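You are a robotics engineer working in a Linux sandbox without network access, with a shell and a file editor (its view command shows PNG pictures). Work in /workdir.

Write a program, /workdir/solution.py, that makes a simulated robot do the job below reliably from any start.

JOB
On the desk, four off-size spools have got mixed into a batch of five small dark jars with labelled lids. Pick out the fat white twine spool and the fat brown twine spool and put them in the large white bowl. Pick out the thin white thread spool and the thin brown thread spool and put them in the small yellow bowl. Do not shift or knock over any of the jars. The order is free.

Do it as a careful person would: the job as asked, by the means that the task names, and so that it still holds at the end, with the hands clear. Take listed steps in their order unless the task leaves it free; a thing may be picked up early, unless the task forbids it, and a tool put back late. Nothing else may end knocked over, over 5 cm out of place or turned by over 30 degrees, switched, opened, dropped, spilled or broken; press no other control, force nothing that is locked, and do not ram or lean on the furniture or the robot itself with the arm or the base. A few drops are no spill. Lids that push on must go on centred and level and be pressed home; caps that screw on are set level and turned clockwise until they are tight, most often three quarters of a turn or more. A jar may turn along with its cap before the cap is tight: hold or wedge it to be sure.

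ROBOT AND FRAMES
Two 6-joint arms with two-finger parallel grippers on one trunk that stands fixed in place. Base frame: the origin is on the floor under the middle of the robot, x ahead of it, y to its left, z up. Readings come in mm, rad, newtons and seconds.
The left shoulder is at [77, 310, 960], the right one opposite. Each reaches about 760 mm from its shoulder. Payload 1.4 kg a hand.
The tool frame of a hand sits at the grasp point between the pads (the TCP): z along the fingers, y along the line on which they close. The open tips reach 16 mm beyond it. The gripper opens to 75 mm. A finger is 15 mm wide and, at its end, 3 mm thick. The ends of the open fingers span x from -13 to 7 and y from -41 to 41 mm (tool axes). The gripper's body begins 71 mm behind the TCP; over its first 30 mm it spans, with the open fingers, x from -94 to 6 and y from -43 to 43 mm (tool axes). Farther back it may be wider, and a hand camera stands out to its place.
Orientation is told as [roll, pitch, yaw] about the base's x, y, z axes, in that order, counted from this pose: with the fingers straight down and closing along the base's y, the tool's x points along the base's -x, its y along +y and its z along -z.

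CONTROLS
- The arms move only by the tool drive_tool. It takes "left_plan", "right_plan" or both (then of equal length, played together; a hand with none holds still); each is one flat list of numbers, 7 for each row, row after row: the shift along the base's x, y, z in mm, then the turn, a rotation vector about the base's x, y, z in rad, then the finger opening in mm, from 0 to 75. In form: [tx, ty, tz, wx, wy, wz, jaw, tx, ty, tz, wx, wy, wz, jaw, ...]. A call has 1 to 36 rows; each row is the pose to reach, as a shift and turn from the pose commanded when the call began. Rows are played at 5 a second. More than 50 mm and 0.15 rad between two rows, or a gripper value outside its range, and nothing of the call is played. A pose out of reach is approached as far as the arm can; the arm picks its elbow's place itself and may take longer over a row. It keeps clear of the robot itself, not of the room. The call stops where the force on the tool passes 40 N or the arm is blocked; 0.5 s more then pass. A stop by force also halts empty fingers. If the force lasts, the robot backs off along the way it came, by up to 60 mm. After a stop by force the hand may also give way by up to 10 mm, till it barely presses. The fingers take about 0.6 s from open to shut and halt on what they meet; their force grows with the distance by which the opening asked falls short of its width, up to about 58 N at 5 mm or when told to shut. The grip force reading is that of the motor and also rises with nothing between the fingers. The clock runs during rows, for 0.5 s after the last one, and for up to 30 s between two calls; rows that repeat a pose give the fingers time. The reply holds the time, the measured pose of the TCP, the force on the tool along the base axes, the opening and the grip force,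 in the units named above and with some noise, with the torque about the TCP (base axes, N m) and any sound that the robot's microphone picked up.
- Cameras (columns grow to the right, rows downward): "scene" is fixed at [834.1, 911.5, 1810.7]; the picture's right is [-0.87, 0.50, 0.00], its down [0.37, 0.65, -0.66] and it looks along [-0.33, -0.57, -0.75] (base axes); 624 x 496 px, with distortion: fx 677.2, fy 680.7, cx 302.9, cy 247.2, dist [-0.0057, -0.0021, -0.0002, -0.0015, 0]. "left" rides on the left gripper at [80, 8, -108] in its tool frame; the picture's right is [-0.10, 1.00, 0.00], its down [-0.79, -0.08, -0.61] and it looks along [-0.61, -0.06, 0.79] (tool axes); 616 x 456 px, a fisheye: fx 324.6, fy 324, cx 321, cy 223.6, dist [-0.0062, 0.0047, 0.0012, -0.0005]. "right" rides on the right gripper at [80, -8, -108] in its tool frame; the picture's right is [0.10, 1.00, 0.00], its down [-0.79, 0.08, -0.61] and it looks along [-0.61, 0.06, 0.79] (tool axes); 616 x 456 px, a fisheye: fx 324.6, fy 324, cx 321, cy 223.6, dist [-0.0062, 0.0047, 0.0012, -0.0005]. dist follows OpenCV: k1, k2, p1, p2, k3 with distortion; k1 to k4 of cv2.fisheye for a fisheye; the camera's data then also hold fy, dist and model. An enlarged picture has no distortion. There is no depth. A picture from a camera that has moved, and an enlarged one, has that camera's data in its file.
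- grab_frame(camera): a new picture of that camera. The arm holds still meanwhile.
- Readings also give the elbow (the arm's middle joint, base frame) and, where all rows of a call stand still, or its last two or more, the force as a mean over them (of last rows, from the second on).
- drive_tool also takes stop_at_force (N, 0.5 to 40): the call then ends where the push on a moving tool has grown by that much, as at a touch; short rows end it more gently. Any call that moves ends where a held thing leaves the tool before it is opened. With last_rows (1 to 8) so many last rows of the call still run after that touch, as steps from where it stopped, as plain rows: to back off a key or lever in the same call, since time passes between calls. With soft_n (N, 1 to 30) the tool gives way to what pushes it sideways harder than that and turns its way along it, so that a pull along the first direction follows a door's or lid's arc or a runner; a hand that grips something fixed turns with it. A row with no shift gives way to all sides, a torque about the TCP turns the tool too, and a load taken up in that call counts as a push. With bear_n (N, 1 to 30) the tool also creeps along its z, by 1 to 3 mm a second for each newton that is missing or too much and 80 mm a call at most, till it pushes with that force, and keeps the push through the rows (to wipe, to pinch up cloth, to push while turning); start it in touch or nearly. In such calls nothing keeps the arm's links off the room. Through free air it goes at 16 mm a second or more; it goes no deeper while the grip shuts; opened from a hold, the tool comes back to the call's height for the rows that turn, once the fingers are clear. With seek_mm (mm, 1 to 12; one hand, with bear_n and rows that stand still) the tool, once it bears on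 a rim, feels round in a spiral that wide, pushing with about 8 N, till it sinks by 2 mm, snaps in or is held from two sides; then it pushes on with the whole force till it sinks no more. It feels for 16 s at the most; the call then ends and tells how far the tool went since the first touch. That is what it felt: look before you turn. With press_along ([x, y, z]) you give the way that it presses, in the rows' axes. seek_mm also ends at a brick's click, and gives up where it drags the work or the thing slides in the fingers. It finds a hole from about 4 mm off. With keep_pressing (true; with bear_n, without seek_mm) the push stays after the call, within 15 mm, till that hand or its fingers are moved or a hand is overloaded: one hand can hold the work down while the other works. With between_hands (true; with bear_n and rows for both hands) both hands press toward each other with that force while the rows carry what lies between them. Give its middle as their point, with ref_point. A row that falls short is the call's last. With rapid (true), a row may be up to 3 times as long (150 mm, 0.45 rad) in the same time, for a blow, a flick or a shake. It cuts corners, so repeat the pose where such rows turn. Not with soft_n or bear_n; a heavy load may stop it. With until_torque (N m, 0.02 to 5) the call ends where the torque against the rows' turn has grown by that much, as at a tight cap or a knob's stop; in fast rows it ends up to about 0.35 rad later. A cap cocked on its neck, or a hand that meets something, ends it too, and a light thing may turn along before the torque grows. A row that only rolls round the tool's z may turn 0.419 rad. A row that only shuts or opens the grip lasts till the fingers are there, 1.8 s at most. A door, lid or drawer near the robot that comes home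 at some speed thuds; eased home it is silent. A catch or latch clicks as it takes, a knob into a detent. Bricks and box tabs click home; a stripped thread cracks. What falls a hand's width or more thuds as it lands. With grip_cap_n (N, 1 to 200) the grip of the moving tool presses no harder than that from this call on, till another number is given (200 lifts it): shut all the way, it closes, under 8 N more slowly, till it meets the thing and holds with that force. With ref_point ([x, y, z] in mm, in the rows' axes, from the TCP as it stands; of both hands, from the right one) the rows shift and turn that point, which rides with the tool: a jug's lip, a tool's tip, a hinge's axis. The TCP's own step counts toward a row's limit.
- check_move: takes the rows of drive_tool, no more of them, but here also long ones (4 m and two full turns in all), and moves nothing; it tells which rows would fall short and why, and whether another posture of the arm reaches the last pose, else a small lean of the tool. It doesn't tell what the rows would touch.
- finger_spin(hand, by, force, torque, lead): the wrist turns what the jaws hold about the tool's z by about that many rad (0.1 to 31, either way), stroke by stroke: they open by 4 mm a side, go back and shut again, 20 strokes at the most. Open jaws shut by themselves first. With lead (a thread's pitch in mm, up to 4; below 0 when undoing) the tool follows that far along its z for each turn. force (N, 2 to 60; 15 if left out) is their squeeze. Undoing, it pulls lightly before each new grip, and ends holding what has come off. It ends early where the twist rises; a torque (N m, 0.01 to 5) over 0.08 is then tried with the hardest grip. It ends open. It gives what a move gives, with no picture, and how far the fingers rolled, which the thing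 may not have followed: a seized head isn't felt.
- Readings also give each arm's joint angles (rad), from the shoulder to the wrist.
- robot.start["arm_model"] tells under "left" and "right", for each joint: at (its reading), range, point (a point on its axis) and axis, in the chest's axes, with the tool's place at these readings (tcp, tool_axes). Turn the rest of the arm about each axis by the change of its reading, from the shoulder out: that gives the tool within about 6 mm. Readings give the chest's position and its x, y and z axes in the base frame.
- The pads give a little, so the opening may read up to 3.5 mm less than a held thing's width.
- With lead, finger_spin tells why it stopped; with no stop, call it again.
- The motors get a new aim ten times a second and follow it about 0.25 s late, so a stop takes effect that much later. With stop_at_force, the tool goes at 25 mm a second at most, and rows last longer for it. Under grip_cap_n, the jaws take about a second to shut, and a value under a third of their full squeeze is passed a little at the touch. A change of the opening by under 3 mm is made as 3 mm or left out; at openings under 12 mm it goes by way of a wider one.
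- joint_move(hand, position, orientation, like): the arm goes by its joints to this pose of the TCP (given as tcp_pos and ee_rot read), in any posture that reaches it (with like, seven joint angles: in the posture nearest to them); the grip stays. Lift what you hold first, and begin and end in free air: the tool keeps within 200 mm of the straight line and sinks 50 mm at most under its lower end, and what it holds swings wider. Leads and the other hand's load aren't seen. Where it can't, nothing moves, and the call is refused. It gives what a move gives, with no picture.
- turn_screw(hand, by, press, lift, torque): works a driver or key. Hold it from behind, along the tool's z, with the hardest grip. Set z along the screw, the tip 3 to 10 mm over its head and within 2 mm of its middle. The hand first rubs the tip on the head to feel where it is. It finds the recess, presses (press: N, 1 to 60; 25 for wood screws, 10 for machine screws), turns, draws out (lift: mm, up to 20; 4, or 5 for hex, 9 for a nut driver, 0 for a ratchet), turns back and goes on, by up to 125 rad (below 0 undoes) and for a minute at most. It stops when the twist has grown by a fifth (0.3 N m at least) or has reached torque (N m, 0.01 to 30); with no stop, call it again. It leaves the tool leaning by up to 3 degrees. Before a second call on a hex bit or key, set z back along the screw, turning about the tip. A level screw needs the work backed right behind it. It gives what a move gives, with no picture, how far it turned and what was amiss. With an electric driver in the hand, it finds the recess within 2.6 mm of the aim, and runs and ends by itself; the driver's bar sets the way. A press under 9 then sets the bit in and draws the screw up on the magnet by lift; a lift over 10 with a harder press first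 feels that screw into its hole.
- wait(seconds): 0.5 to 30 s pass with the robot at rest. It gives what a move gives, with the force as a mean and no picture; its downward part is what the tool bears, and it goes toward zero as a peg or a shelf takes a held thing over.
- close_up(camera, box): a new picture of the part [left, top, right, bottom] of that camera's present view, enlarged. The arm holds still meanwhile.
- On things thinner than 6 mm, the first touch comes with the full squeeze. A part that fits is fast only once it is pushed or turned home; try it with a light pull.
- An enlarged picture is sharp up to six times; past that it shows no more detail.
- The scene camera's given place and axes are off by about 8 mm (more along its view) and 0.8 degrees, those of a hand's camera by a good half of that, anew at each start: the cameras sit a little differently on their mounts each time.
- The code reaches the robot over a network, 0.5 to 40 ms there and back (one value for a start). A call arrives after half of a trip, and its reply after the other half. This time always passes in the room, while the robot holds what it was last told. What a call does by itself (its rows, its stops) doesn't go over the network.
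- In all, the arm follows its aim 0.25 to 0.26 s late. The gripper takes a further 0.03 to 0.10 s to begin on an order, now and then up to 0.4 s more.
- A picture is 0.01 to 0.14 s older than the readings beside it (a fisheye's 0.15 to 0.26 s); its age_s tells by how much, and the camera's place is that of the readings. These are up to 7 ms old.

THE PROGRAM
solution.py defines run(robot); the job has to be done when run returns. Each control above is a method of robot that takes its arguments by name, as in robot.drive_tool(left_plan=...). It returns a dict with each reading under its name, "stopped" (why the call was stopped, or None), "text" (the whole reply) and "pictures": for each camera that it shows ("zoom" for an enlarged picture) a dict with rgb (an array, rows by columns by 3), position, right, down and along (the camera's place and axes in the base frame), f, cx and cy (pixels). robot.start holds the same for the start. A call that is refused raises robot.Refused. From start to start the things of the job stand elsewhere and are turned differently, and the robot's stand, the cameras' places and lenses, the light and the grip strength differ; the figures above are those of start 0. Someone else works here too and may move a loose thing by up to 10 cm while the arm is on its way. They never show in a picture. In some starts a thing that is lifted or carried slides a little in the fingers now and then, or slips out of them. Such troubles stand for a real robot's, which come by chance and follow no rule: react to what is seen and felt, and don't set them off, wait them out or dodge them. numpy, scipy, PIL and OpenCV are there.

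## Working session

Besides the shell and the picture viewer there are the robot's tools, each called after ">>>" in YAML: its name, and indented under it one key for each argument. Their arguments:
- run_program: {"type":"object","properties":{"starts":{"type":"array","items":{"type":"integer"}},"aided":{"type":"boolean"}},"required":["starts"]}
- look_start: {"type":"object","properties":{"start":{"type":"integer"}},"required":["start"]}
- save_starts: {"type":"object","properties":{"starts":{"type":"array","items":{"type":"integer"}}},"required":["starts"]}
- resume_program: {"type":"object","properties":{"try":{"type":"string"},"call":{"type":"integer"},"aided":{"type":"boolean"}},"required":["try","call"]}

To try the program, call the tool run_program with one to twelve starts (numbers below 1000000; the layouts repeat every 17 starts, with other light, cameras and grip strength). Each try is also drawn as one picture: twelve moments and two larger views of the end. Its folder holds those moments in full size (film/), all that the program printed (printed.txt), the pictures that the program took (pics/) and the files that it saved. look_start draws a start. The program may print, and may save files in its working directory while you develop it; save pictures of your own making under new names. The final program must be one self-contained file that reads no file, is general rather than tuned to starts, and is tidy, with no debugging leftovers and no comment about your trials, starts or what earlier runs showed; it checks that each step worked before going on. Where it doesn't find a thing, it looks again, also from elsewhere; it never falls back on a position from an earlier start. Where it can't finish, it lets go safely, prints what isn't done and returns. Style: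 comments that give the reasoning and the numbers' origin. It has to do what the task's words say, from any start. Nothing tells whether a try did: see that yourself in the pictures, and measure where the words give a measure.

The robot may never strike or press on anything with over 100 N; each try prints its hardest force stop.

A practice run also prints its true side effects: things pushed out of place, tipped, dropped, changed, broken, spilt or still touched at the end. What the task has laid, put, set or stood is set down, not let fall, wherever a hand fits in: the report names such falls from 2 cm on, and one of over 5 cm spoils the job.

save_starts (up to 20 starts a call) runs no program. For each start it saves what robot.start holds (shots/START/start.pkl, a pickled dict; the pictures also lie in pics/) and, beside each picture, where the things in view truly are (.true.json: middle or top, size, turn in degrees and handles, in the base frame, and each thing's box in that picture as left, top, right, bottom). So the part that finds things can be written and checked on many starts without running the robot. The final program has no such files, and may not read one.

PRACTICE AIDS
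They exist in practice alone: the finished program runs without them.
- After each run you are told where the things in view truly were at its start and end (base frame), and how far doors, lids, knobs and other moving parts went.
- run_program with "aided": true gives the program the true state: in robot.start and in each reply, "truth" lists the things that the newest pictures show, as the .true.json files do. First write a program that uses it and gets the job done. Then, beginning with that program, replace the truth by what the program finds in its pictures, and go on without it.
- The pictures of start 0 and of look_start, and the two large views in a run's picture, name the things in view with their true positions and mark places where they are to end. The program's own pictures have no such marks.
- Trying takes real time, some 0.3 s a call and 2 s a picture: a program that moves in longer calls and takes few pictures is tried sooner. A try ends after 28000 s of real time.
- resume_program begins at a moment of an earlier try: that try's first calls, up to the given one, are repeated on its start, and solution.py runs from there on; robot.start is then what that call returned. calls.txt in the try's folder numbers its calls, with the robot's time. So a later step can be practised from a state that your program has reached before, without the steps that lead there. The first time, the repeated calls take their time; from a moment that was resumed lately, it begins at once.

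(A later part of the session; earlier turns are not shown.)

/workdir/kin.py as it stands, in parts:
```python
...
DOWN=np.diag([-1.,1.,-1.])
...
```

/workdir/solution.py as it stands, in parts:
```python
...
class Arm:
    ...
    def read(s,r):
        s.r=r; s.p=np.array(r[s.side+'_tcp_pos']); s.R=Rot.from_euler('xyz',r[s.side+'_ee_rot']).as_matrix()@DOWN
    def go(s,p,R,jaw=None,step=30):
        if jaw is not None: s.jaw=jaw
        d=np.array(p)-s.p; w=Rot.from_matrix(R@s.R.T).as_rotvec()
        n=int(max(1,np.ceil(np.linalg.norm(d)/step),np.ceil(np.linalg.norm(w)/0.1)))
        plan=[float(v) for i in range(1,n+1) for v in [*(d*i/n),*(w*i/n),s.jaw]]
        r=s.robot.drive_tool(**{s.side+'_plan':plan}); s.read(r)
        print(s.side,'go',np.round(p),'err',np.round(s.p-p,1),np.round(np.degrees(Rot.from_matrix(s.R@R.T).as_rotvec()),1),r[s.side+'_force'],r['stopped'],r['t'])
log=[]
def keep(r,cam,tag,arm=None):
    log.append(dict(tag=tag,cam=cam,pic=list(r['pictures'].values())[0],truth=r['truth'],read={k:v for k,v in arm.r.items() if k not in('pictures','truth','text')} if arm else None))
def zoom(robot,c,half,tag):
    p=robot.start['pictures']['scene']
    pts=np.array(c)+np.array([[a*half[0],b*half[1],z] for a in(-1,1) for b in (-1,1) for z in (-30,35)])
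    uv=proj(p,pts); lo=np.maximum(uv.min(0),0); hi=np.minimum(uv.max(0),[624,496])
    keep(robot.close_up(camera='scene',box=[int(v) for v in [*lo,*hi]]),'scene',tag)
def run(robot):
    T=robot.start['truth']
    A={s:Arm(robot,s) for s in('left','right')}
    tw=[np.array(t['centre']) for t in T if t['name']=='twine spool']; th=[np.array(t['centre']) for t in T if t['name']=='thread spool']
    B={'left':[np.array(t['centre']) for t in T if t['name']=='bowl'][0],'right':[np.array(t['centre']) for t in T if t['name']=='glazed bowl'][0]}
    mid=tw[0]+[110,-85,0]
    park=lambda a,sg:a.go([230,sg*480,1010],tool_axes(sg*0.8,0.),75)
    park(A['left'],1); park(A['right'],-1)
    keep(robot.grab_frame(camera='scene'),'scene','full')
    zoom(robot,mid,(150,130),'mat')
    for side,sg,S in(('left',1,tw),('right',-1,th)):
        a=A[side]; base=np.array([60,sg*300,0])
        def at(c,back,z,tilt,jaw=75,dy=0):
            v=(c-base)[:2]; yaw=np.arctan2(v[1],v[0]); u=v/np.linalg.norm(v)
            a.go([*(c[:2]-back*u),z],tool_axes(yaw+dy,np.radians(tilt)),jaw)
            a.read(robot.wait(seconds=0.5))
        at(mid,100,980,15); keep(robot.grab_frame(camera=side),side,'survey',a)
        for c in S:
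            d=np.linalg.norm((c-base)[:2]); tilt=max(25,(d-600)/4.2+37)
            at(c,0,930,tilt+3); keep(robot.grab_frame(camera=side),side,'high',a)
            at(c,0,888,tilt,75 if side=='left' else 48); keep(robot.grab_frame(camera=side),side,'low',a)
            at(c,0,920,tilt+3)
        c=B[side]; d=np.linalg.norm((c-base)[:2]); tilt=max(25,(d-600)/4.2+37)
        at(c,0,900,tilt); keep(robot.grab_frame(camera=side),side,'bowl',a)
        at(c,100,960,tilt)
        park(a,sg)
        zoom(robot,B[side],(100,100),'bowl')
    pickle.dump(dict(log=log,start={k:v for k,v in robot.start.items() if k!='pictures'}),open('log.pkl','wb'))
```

>>> run_program:
  starts: [8,12]
  aided: true

```text
start 8: the program ran to its end; ended at 57 s after 56 calls; force stops 0; side effects: none; picture: runs/003_start8/film.png
truly, at the start (base frame, mm): twine spool middle [501.0, 10.0, 822.0], turned 0.0 degrees; bowl middle [500.0, 257.0, 786.0], turned 48.0 degrees; twine spool middle [515.0, -94.0, 822.0], turned -130.0 degrees; thread spool middle [517.0, -181.0, 817.0], turned -59.0 degrees; glazed bowl middle [525.0, -343.0, 786.0], turned 14.0 degrees; thread spool middle [591.0, -133.0, 817.0], turned 22.0 degrees; sequin jar middle [727.0, -150.0, 816.0], turned -30.0 degrees; sequin jar middle [660.0, -170.0, 816.0], turned 0.0 degrees; sequin jar middle [610.0, 15.0, 816.0], turned 0.0 degrees; pocket folder middle [630.0, -100.0, 776.0], turned -91.0 degrees; pocket folder middle [635.0, -75.0, 788.0], turned -83.0 degrees; pocket folder middle [640.0, -105.0, 770.0], turned -85.0 degrees; pocket folder middle [640.0, -85.0, 782.0], turned -87.0 degrees; pocket folder middle [645.0, -115.0, 764.0], turned -93.0 degrees; floor lamp power button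 middle [564.0, -610.0, 985.0], slid to -0.0 (shut 0.0, open 2.0); tab box middle [700.0, -295.0, 787.0], turned -80.0 degrees
truly, at the end (base frame, mm): twine spool middle [501.0, 10.0, 822.0], turned 0.0 degrees; bowl middle [500.0, 257.0, 786.0], turned 48.0 degrees; twine spool middle [515.0, -94.0, 822.0], turned -130.0 degrees; thread spool middle [517.0, -181.0, 817.0], turned -59.0 degrees; glazed bowl middle [525.0, -343.0, 786.0], turned 14.0 degrees; thread spool middle [591.0, -133.0, 817.0], turned 22.0 degrees; sequin jar middle [727.0, -150.0, 816.0], turned -30.0 degrees; floor lamp power button middle [564.0, -610.0, 985.0], slid to -0.0 (shut 0.0, open 2.0); floor lamp neck middle [548.0, -601.0, 1210.0], turned to -0.0 degrees (shut -100.0, open 0.0)
truly, parts that move: floor lamp power button slides from 0 (shut) to 2 (open) mm: -0 at the start, -0 to -0 on the way, -0 at the end; floor lamp neck turns from -100 (shut) to 0 (open) degrees: -0 at the start, -0 to -0 on the way, -0 at the end
left go [ 230  480 1010] err [-2.2 -4.5 -0.2] [0.  0.2 0.2] [-1.1, -3.0, -1.7] None 3.4
right go [ 230 -480 1010] err [-0.7 -0.5  1. ] [-0.3 -0.1 -0.3] [-1.1, 1.3, -1.6] None 5.7
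left go [528. -19. 980.] err [-58.6 100.3  11.3] [-1.2  2.9 15.7] [-5.3, 3.7, -3.1] None 9.7
left go [501.  10. 930.] err [  1.6   0.  -10. ] [0.9 0.7 0.2] [10.1, -6.3, 2.0] None 12.1
left go [501.  10. 888.] err [ 0.9  0.2 12.2] [-0.6 -1.6 -0. ] [1.5, -0.8, 2.5] None 14.0
left go [501.  10. 920.] err [ -2.3   2.2 -18.7] [ 1.4  1.7 -0. ] [-3.2, 1.7, -3.7] None 15.8
left go [515. -94. 930.] err [-0.8 -1.4 11.3] [-0.9 -0.4  0. ] [-11.1, 11.2, -3.7] None 18.2
left go [515. -94. 888.] err [ 0.1 -0.5  1.1] [-0.3 -0.2 -0.4] [-9.2, 7.8, -0.6] None 20.2
left go [515. -94. 920.] err [  0.5   0.7 -14.2] [ 0.8  0.8 -0.2] [3.9, -2.9, 0.6] None 22.1
left go [500. 257. 900.] err [ 5.1 -1.2  6.6] [ 0.2 -1.2 -0. ] [5.7, -0.6, -0.2] None 26.1
left go [400. 267. 960.] err [-0.1 -0.3  4. ] [ 0.1 -0.2 -0.1] [4.8, -0.6, 1.8] None 28.4
left go [ 230  480 1010] err [-4.8 -1.6  0.1] [-0.5 -0.2  0.2] [-2.3, -4.2, -2.5] None 32.0
right go [ 518. -113.  980.] err [ -3.9 -12.2   5.2] [ 1.3 -1.8 -2.7] [-7.6, -3.8, -4.2] None 35.7
right go [ 517. -181.  930.] err [-5.7 -0.4 -6.5] [-0.8  2.7  0.1] [7.4, 2.8, 1.7] None 37.9
right go [ 517. -181.  888.] err [ 0.3 -0.6  8.9] [ 0.  -0.5 -0.1] [0.5, 0.9, 2.0] None 39.9
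right go [ 517. -181.  920.] err [ -2.9  -1.  -14.3] [-0.4  1.4  0.3] [3.3, 1.3, -0.8] None 42.1
right go [ 591. -133.  930.] err [ 1.2 -2.  13.9] [ 0.5 -1.6 -0. ] [-12.5, -4.3, -3.5] None 44.5
right go [ 591. -133.  888.] err [-1.7 -1.4 -1.3] [-0.2  0.7  0. ] [3.5, 0.6, 1.2] None 46.6
right go [ 591. -133.  920.] err [  0.4   1.  -11.8] [-0.5  0.7  0.1] [9.6, 3.6, 1.8] None 48.6
right go [ 525. -343.  900.] err [2.4 2.3 2.6] [-0.  -0.2 -0.3] [0.3, 0.7, -0.1] None 51.7
right go [ 425. -334.  960.] err [ 2.2 -1.2  3. ] [ 0.1 -1.  -0.1] [6.4, -1.1, 1.4] None 54.1
right go [ 230 -480 1010] err [-1.4  1.2  1.4] [ 0.2 -0.2  0.2] [-4.3, 6.1, -3.2] None 57.4

start 12: the program ran to its end; ended at 58 s after 56 calls; force stops 0; side effects: none; picture: runs/003_start12/film.png
truly, at the start (base frame, mm): twine spool middle [501.0, 10.0, 822.0], turned 0.0 degrees; bowl middle [554.0, 183.0, 786.0], turned -101.0 degrees; twine spool middle [604.0, -67.0, 822.0], turned -108.0 degrees; thread spool middle [512.0, -144.0, 817.0], turned 95.0 degrees; glazed bowl middle [524.0, -359.0, 786.0], turned 81.0 degrees; thread spool middle [597.0, -175.0, 817.0], turned -161.0 degrees; sequin jar middle [747.0, -51.0, 816.0], turned -169.0 degrees; sequin jar middle [610.0, 15.0, 816.0], turned 0.0 degrees; pocket folder middle [630.0, -100.0, 776.0], turned -91.0 degrees; sequin jar middle [660.0, -170.0, 816.0], turned 0.0 degrees; pocket folder middle [635.0, -75.0, 788.0], turned -83.0 degrees; pocket folder middle [640.0, -85.0, 782.0], turned -87.0 degrees; pocket folder middle [640.0, -105.0, 770.0], turned -85.0 degrees; pocket folder middle [645.0, -115.0, 764.0], turned -93.0 degrees; bead jar middle [690.0, -80.0, 816.0], turned 0.0 degrees
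truly, at the end (base frame, mm): twine spool middle [501.0, 10.0, 822.0], turned 0.0 degrees; bowl middle [554.0, 183.0, 786.0], turned -101.0 degrees; twine spool middle [604.0, -67.0, 822.0], turned -108.0 degrees; thread spool middle [512.0, -144.0, 817.0], turned 95.0 degrees; glazed bowl middle [524.0, -359.0, 786.0], turned 81.0 degrees; thread spool middle [597.0, -175.0, 817.0], turned -161.0 degrees; sequin jar middle [747.0, -51.0, 816.0], turned -169.0 degrees; floor lamp power button middle [564.0, -610.0, 985.0], slid to -0.0 (shut 0.0, open 2.0); floor lamp neck middle [548.0, -601.0, 1210.0], turned to -0.0 degrees (shut -100.0, open 0.0)
truly, parts that move: floor lamp power button slides from 0 (shut) to 2 (open) mm: -0 at the start, -0 to -0 on the way, -0 at the end; floor lamp neck turns from -100 (shut) to 0 (open) degrees: -0 at the start, -0 to -0 on the way, -0 at the end
left go [ 230  480 1010] err [-0.3 -1.6 -0.9] [ 0.2  0.2 -0.1] [-4.0, -3.3, -3.6] None 3.6
right go [ 230 -480 1010] err [-0.4  2.  -0.8] [-0.3 -0.1  0.1] [-3.4, 5.2, -3.7] None 6.3
left go [528. -19. 980.] err [-55.1  98.7   8.3] [-1.6  2.3 16.3] [-8.9, 4.4, -4.7] None 10.3
left go [501.  10. 930.] err [-3.6  0.5 -7.1] [ 1.6  1.5 -0.1] [7.7, -5.4, 2.4] None 12.7
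left go [501.  10. 888.] err [ 1.1 -2.  15.4] [-0.8 -1.9 -0.2] [0.7, -0.1, 2.7] None 14.6
left go [501.  10. 920.] err [ -1.7   0.3 -16.6] [ 1.1  1.5 -0.2] [0.3, -0.5, -1.5] None 16.4
left go [604. -67. 930.] err [-0.4  4.  12.5] [-0.7 -0.5  0.1] [0.1, 0.6, 0.5] None 18.9
left go [604. -67. 888.] err [ 2.1 -1.7  0.3] [-0.3 -0.2 -0. ] [-13.0, 8.6, -0.7] None 21.2
left go [604. -67. 920.] err [ -0.8   0.5 -16.3] [1.  1.2 0.1] [13.5, -8.3, -0.3] None 23.4
left go [554. 183. 900.] err [-1.1 -2.5  0.8] [-0.3 -0.  -0.3] [3.7, -0.9, -1.6] None 26.7
left go [457. 206. 960.] err [ 4.  -1.8  8.4] [-0.5 -1.  -0.2] [8.3, -1.7, 1.4] None 29.1
left go [ 230  480 1010] err [-3.6 -0.2  1.7] [ 0.1 -0.   0.1] [-3.9, -5.0, -4.0] None 33.2
right go [ 518. -113.  980.] err [  3.5 -11.1   9.6] [ 2.5 -3.8 -3.3] [-11.9, -4.2, -6.0] None 37.0
right go [ 512. -144.  930.] err [-22.9  -4.1  -6.6] [-2.5  6.2  0.7] [8.6, 3.3, 2.3] None 39.0
right go [ 512. -144.  888.] err [ 0.2 -1.3 15. ] [ 0.4 -2.1  0. ] [5.3, 2.1, 1.9] None 40.9
right go [ 512. -144.  920.] err [ -2.9  -1.8 -13.2] [-0.8  1.6 -0.1] [2.0, 0.2, -2.6] None 42.7
right go [ 597. -175.  930.] err [ 2.1  0.9 10.7] [ 0.4 -1.1  0.1] [-13.9, -2.9, -4.1] None 45.0
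right go [ 597. -175.  888.] err [2.1 0.8 4.7] [ 0.3 -0.5 -0.1] [3.6, 1.8, 3.2] None 47.0
right go [ 597. -175.  920.] err [ -4.6  -1.1 -20.1] [-0.4  2.3 -0.2] [5.4, 2.0, 0.2] None 49.3
right go [ 524. -359.  900.] err [2.6 0.3 8.1] [ 0.  -0.8 -0.1] [10.9, -0.5, 0.6] None 52.2
right go [ 425. -346.  960.] err [3.4 0.3 3. ] [-0.2 -1.  -0.1] [6.8, -1.1, 2.4] None 54.6
right go [ 230 -480 1010] err [-2.5  1.2  1.2] [ 0.3 -0.4  0.1] [-0.5, 0.8, 0.2] None 57.9
```

```bash
cd /workdir; cat > mont.py <<'EOF'
import cv2, numpy as np
def montage(ims,path,cols=3,w=624,h=497,labels=None):
    rows=(len(ims)+cols-1)//cols
    out=np.zeros((rows*h,cols*w,3),np.uint8)
    for k,i in enumerate(ims):
        s=min(w/i.shape[1],h/i.shape[0])
        if abs(s-1)>0.03 or s<1: i=cv2.resize(i,(int(i.shape[1]*s),int(i.shape[0]*s)),interpolation=cv2.INTER_AREA if s<1 else cv2.INTER_CUBIC)
        if i.ndim==2: i=np.dstack([i]*3)
        y=(k//cols)*h; x=(k%cols)*w
        out[y:y+i.shape[0],x:x+i.shape[1]]=i[...,::-1]
        if labels: cv2.putText(out,str(labels[k]),(x+5,y+16),0,0.5,(0,255,0),1)
    cv2.imwrite(path,out)
EOF
ls runs/003_start12; python3 -c "
from mont import *
import pickle
L=pickle.load(open('runs/003_start12/log.pkl','rb'))['log']
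L=[l for l in L if l['tag']!='full']
montage([l['pic']['rgb'] for l in L],'tmp/a.png',4,480,370,[l['cam']+l['tag'] for l in L])
"
```

```text
calls.txt
film
film.png
log.pkl
pics
printed.txt
solution.py
```

View /workdir/tmp/a.png

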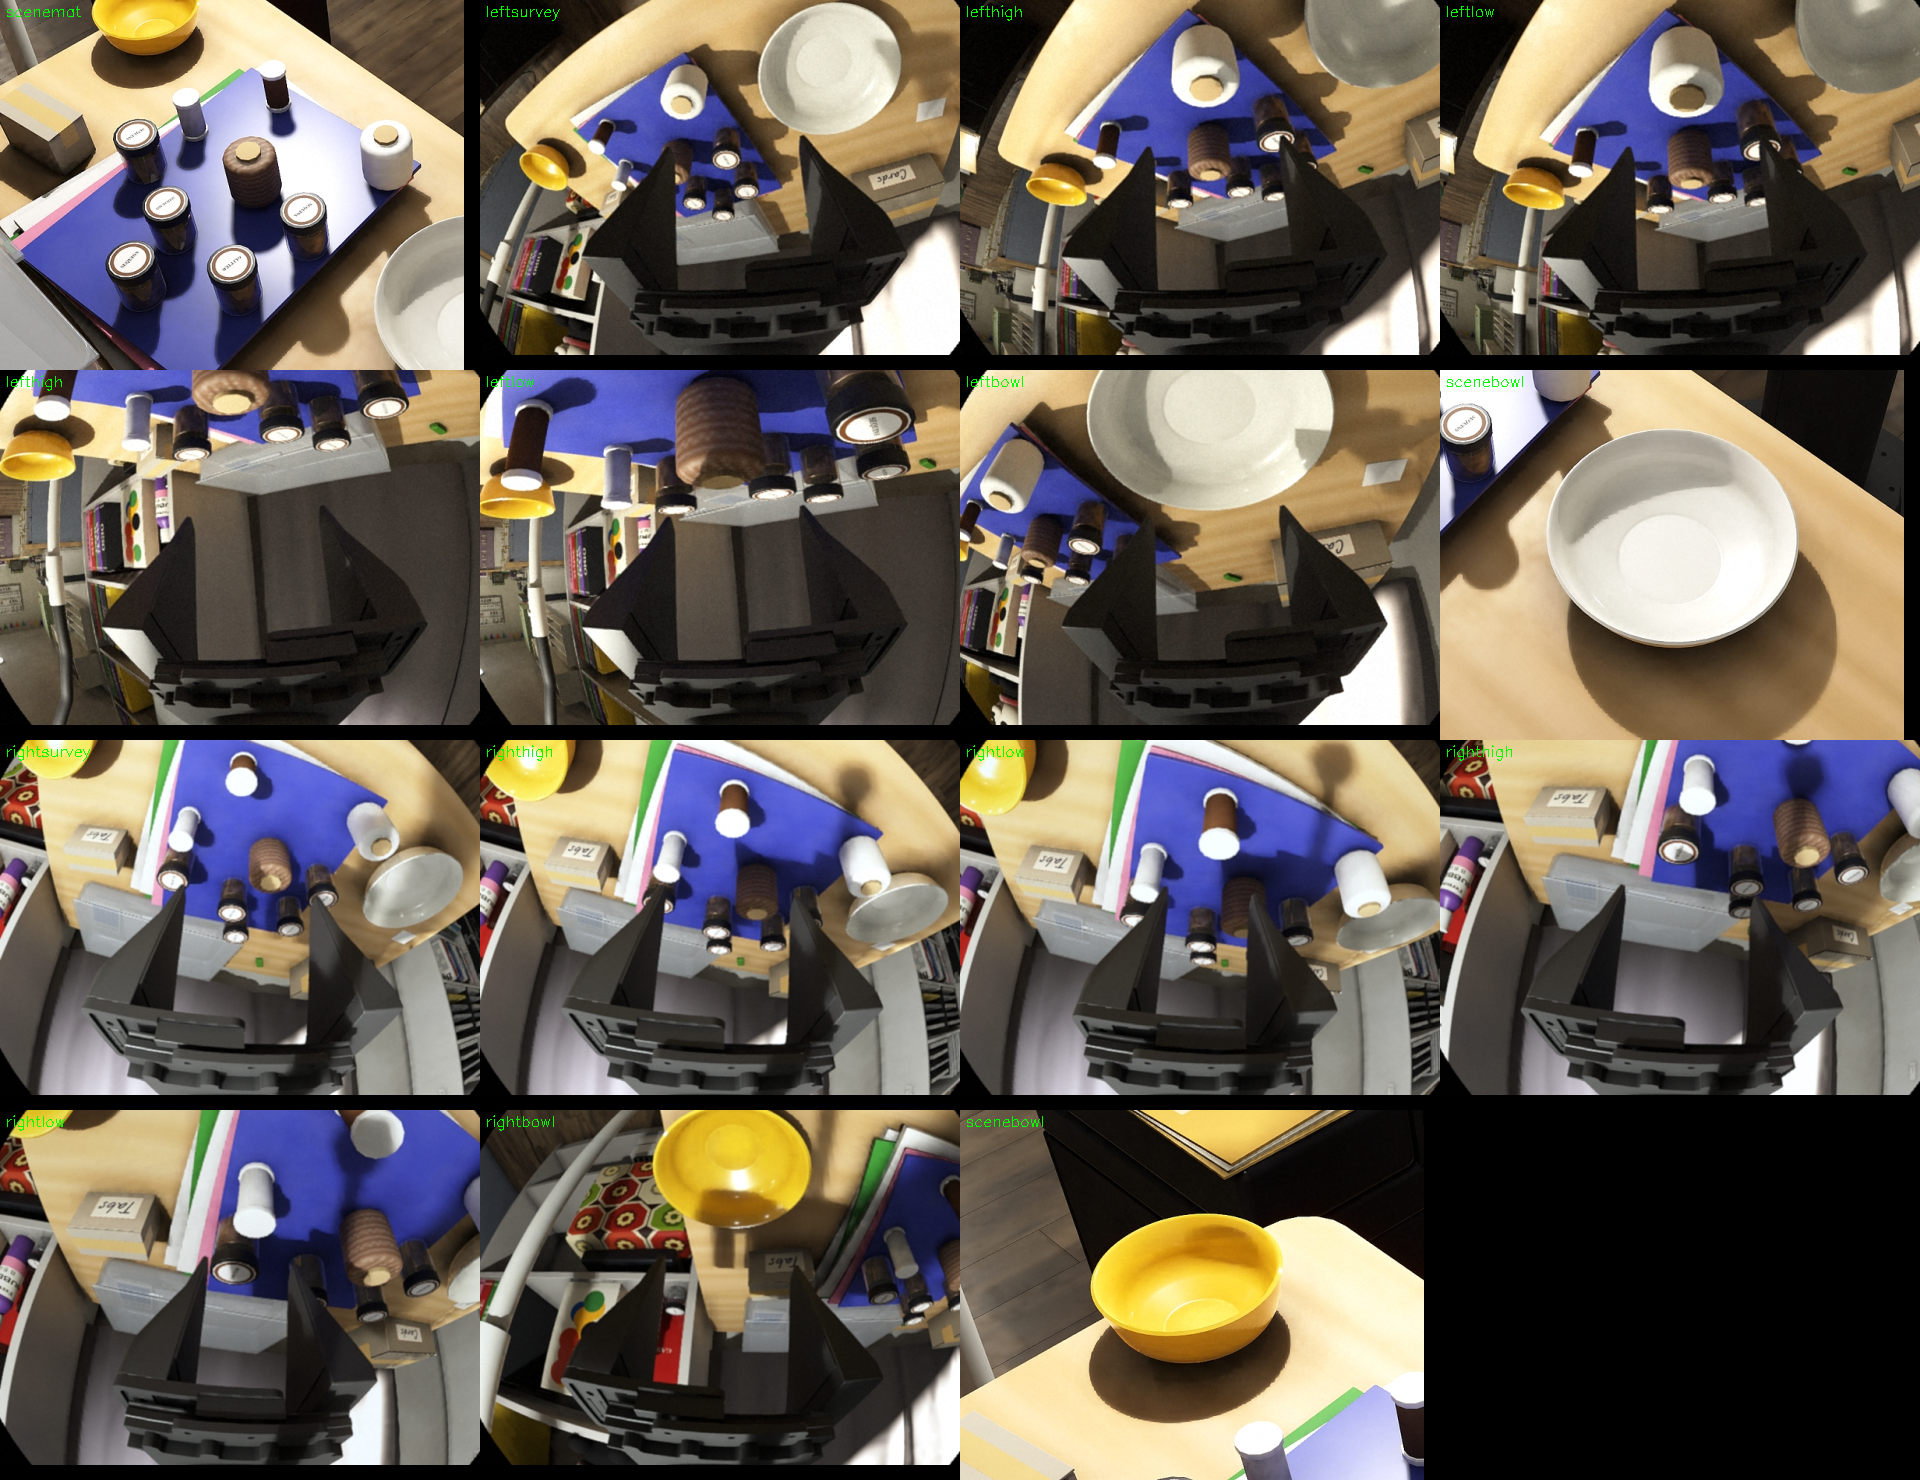

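```bash
cd /workdir
python3 -c "
from mont import *
import pickle
L=pickle.load(open('runs/003_start12/log.pkl','rb'))['log']
R=[l for l in L if l['cam']=='right']
a=R[1]['pic']['rgb']; b=R[2]['pic']['rgb']
print(R[1]['read']['right_gripper_width'],R[2]['read']['right_gripper_width'])
out=[]
for im in (a,b):
    im=(255*(im/255.)**0.55).astype(np.uint8)
    im=cv2.resize(im[170:456,90:540],None,fx=3,fy=3,interpolation=cv2.INTER_CUBIC)
    for x in range(100,540,20):
        cv2.line(im,((x-90)*3+1,0),((x-90)*3+1,8),(255,0,0)); cv2.putText(im,str(x),((x-90)*3-12,20),0,0.4,(255,0,0))
    for y in range(180,456,20):
        cv2.line(im,(0,(y-170)*3+1),(8,(y-170)*3+1),(255,0,0)); cv2.putText(im,str(y),(10,(y-170)*3+5),0,0.4,(255,0,0))
    for x in range(100,540,20):
        for y in range(180,456,20): cv2.circle(im,((x-90)*3+1,(y-170)*3+1),1,(255,0,0),-1)
    out.append(im[:720])
cv2.imwrite('tmp/a.png',np.vstack(out)[...,::-1])
"
```

```text
75.1 47.9
```

View /workdir/tmp/a.png

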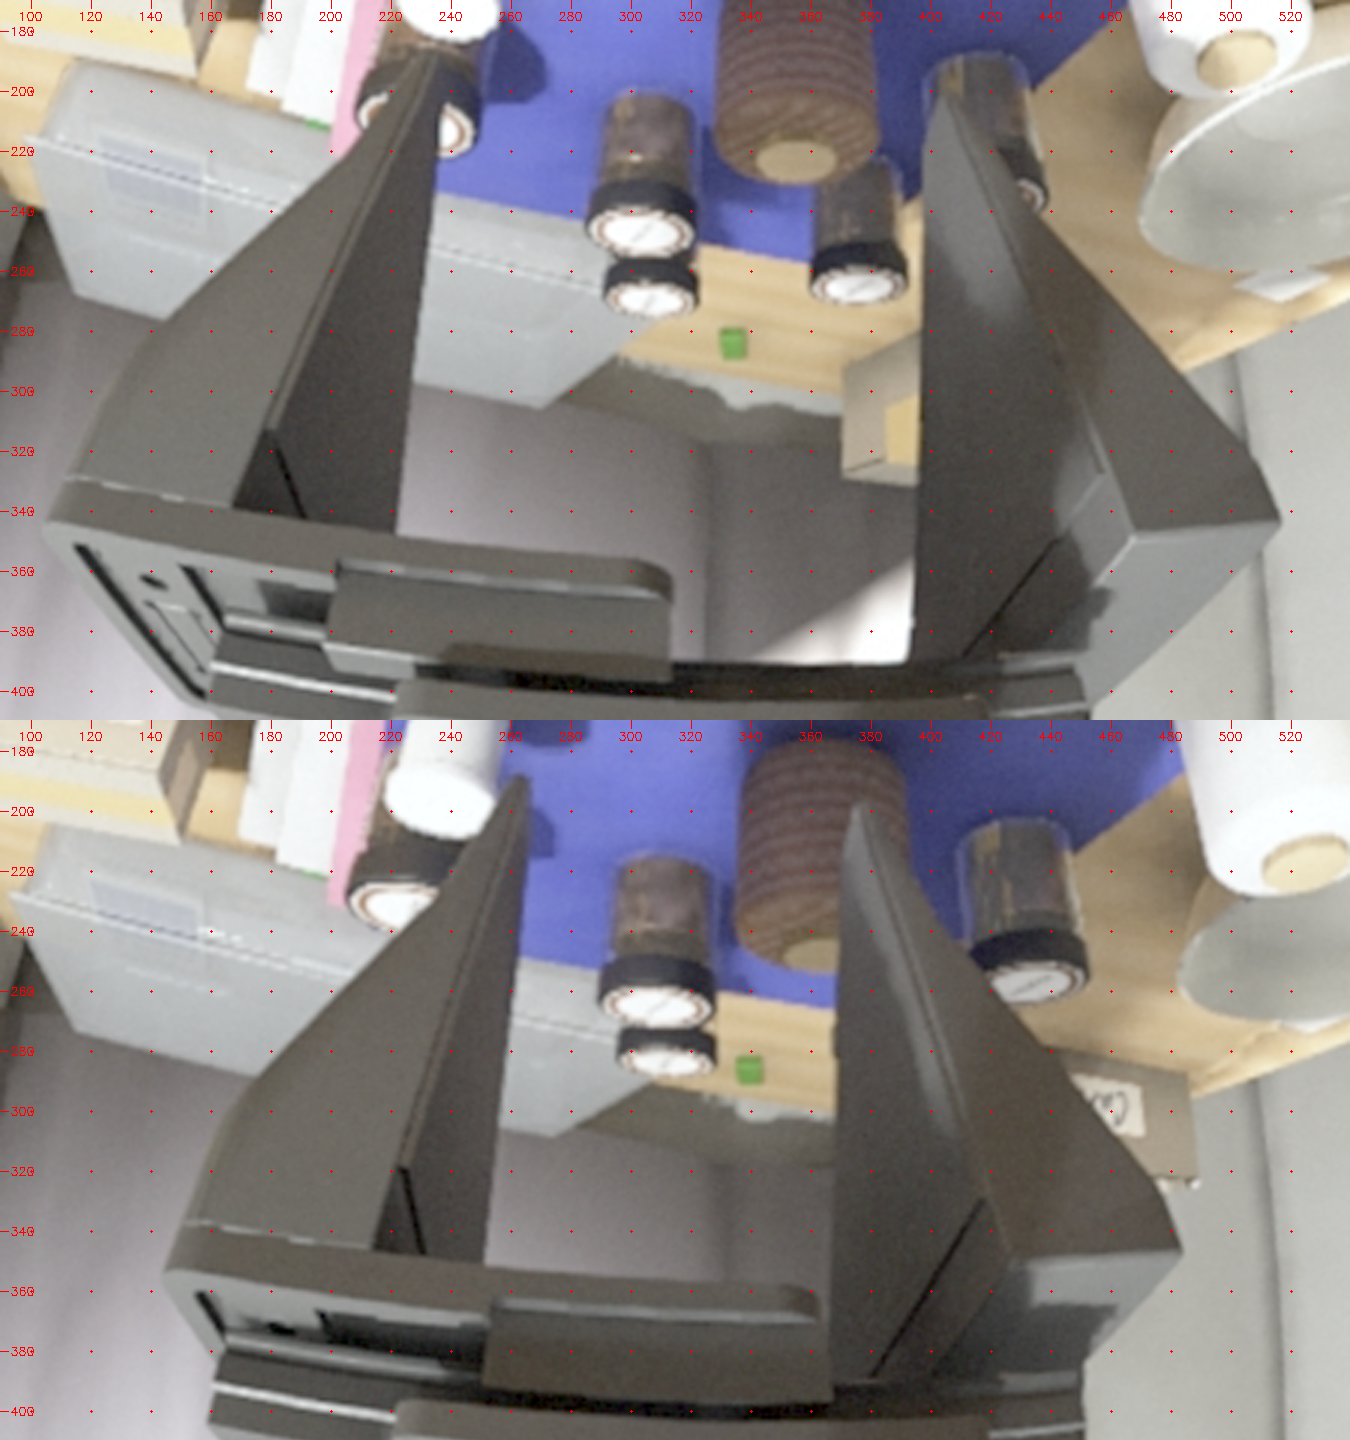

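```bash
cd /workdir; cp solution.py collect1.py; python3 - <<'EOF'
s=open('collect1.py').read()
s=s[:s.index('def run(robot):')]+'''
def run(robot):
    A={s:Arm(robot,s) for s in('left','right')}
    a=A['left']; cam=robot.start['pictures']['scene']['position']
    P=np.array([610,330,930.])
    v=cam-P; v/=np.linalg.norm(v)
    z=np.array([0,0,-1.]); z=z-v*(z@v); z/=np.linalg.norm(z)
    x=-v; y=np.cross(z,x); R=np.stack([x,y,z],1)
    for k,(roll,jaw) in enumerate(((0,75),(0,40),(np.pi/2,40),(-np.pi/2,75))):
        a.go(P,R@Rot.from_rotvec([0,0,roll]).as_matrix(),jaw)
        a.read(robot.wait(seconds=1))
        zoom(robot,a.p-50*z,(90,90),'g'); log[-1]['read']={k:v for k,v in a.r.items() if k not in('pictures','truth','text')}
        keep(robot.grab_frame(camera='left'),'left','h',a)
    pickle.dump(dict(log=log,start={k:v for k,v in robot.start.items() if k!='pictures'}),open('log.pkl','wb'))
'''
open('solution.py','w').write(s)
EOF
```

```text
(no output)
```

>>> run_program:
  starts: [9]
  aided: true

```text
start 9: the program ran to its end; ended at 21 s after 16 calls; force stops 0; side effects: none; picture: runs/004_start9/film.png
truly, at the start (base frame, mm): twine spool middle [501.0, 60.0, 822.0], turned 0.0 degrees; bowl middle [485.0, 244.0, 786.0], turned 3.0 degrees; twine spool middle [512.0, -24.0, 822.0], turned 123.0 degrees; thread spool middle [517.0, -107.0, 817.0], turned 122.0 degrees; glazed bowl middle [525.0, -287.0, 786.0], turned 46.0 degrees; thread spool middle [571.0, -129.0, 817.0], turned 111.0 degrees; sequin jar middle [587.0, -51.0, 816.0], turned 14.0 degrees; sequin jar middle [660.0, -120.0, 816.0], turned 0.0 degrees; pocket folder middle [630.0, -50.0, 776.0], turned -91.0 degrees; pocket folder middle [635.0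, -25.0, 788.0], turned -83.0 degrees; pocket folder middle [640.0, -35.0, 782.0], turned -87.0 degrees; pocket folder middle [640.0, -55.0, 770.0], turned -85.0 degrees; sequin jar middle [610.0, 65.0, 816.0], turned 0.0 degrees
truly, at the end (base frame, mm): twine spool middle [501.0, 60.0, 822.0], turned 0.0 degrees; bowl middle [485.0, 244.0, 786.0], turned 3.0 degrees; twine spool middle [512.0, -24.0, 822.0], turned 123.0 degrees; thread spool middle [517.0, -107.0, 817.0], turned 122.0 degrees; glazed bowl middle [525.0, -287.0, 786.0], turned 46.0 degrees; thread spool middle [571.0, -129.0, 817.0], turned 111.0 degrees; sequin jar middle [587.0, -51.0, 816.0], turned 14.0 degrees; note card middle [700.0, 430.0, 760.0], turned 0.0 degrees; sequin jar middle [610.0, 65.0, 816.0], turned 0.0 degrees; glitter jar middle [690.0, 65.0, 816.0], turned 0.0 degrees; card box middle [900.0, 350.0, 802.0], turned -90.0 degrees; pocket folder middle [635.0, -25.0, 788.0], turned -83.0 degrees; bead jar middle [690.0, -30.0, 816.0], turned 0.0 degrees; pocket folder middle [640.0, -35.0, 782.0], turned -87.0 degrees; pocket folder middle [630.0, -50.0, 776.0], turned -91.0 degrees; pocket folder middle [640.0, -55.0, 770.0], turned -85.0 degrees
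left go [610. 330. 930.] err [-3.   1.8 -0.9] [0.4 0.5 0.2] [-5.5, -0.7, 0.0] None 3.2
left go [610. 330. 930.] err [-1.1  0.1  0.4] [0.1 0.2 0.2] [-7.4, -1.1, -0.7] None 5.5
left go [610. 330. 930.] err [ 1.9  0.7 -6.5] [-0.4  1.6 -0.1] [4.1, 1.1, -0.6] None 10.7
left go [610. 330. 930.] err [ 1.7 -2.5 11.5] [ 1.4  0.1 -0.6] [5.0, 1.7, 1.4] None 19.2
```

```bash
cd /workdir; python3 -c "
from mont import *
from kin import *
import pickle
L=pickle.load(open('runs/004_start9/log.pkl','rb'))['log']
out=[]
for k,l in enumerate(L[::2]):
    p=l['pic']; r=l['read']; P=np.array(r['left_tcp_pos']); R=Rot.from_euler('xyz',r['left_ee_rot']).as_matrix()@DOWN
    ax=1 if k<2 else 0
    a,b=np.meshgrid(np.arange(-120,120,1/3),np.arange(-170,45,1/3))
    X=P+a[...,None]*R[:,ax]+b[...,None]*R[:,2]
    d=X-p['position']; z=d@p['along']
    u=p['cx']+p['f']*(d@p['right'])/z; v=p['cy']+p['f']*(d@p['down'])/z
    im=cv2.remap(p['rgb'],u.astype('f4'),v.astype('f4'),cv2.INTER_CUBIC)
    im=(255*(im/255.)**0.55).astype(np.uint8)
    for x in range(-120,120,10):
        for y in range(-170,45,10):
            cv2.circle(im,((x+120)*3,(y+170)*3),1 if (x or y) else 4,(255,0,0) if x and y else (0,255,0),-1)
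    for x in range(-100,120,20): cv2.putText(im,str(x),((x+120)*3-12,640),0,0.4,(255,0,0))
    for y in range(-160,45,20): cv2.putText(im,str(y),(0,(y+170)*3+4),0,0.4,(255,0,0))
    out.append(im)
montage(out,'tmp/a.png',2,720,645)
"
```

```text
(no output)
```

View /workdir/tmp/a.png

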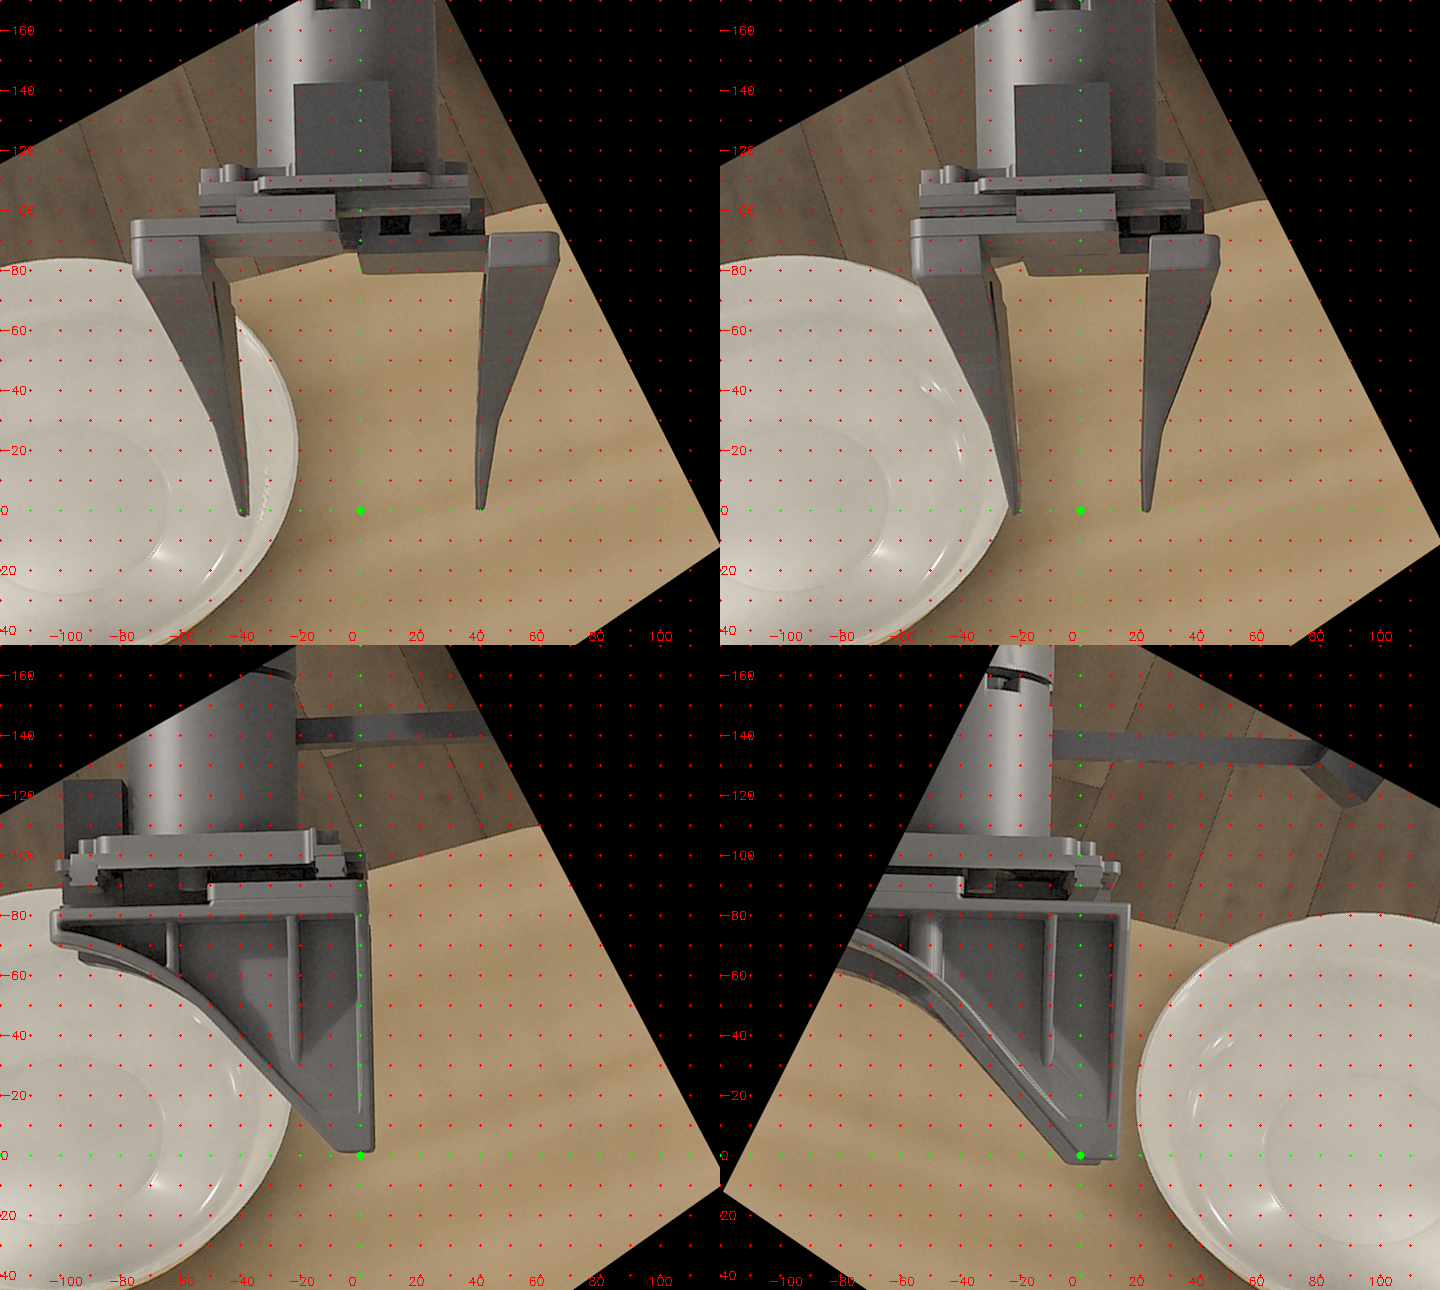

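```bash
cd /workdir
python3 - <<'EOF'
s=open('collect1.py').read()
s=s.replace("at(mid,100,980,15); keep(robot.grab_frame(camera=side),side,'survey',a)","""v=(mid-base)[:2]; d=np.linalg.norm(v)
        at(mid,d-470,960,15); keep(robot.grab_frame(camera=side),side,'survey',a)""")
s=s.replace("at(c,0,930,tilt+3); keep(robot.grab_frame(camera=side),side,'high',a)","at(c,20,920,tilt+3); keep(robot.grab_frame(camera=side),side,'high',a)")
s=s.replace("at(c,0,888,tilt,75","at(c,0,878,tilt+3,75")
s=s.replace("at(c,0,920,tilt+3)\n","at(c,20,930,tilt+3)\n")
s=s.replace("        print(s.side,'go'","        if r['stopped']: print(s.side,'go'")
s=s.replace("keep(robot.grab_frame(camera='scene'),'scene','full')","zoom(robot,[560,0,790],(150,420),'full')")
s=s.replace("s.read(r)\n","s.read(r); moves.append(dict(side=s.side,d=d,w=w,r={k:v for k,v in r.items() if k not in('pictures','truth','text')}))\n")
s=s.replace("log=[]","log=[]; moves=[]").replace("dict(log=log,","dict(log=log,moves=moves,")
open('solution.py','w').write(s); open('collect2.py','w').write(s)
EOF
```

```text
(no output)
```

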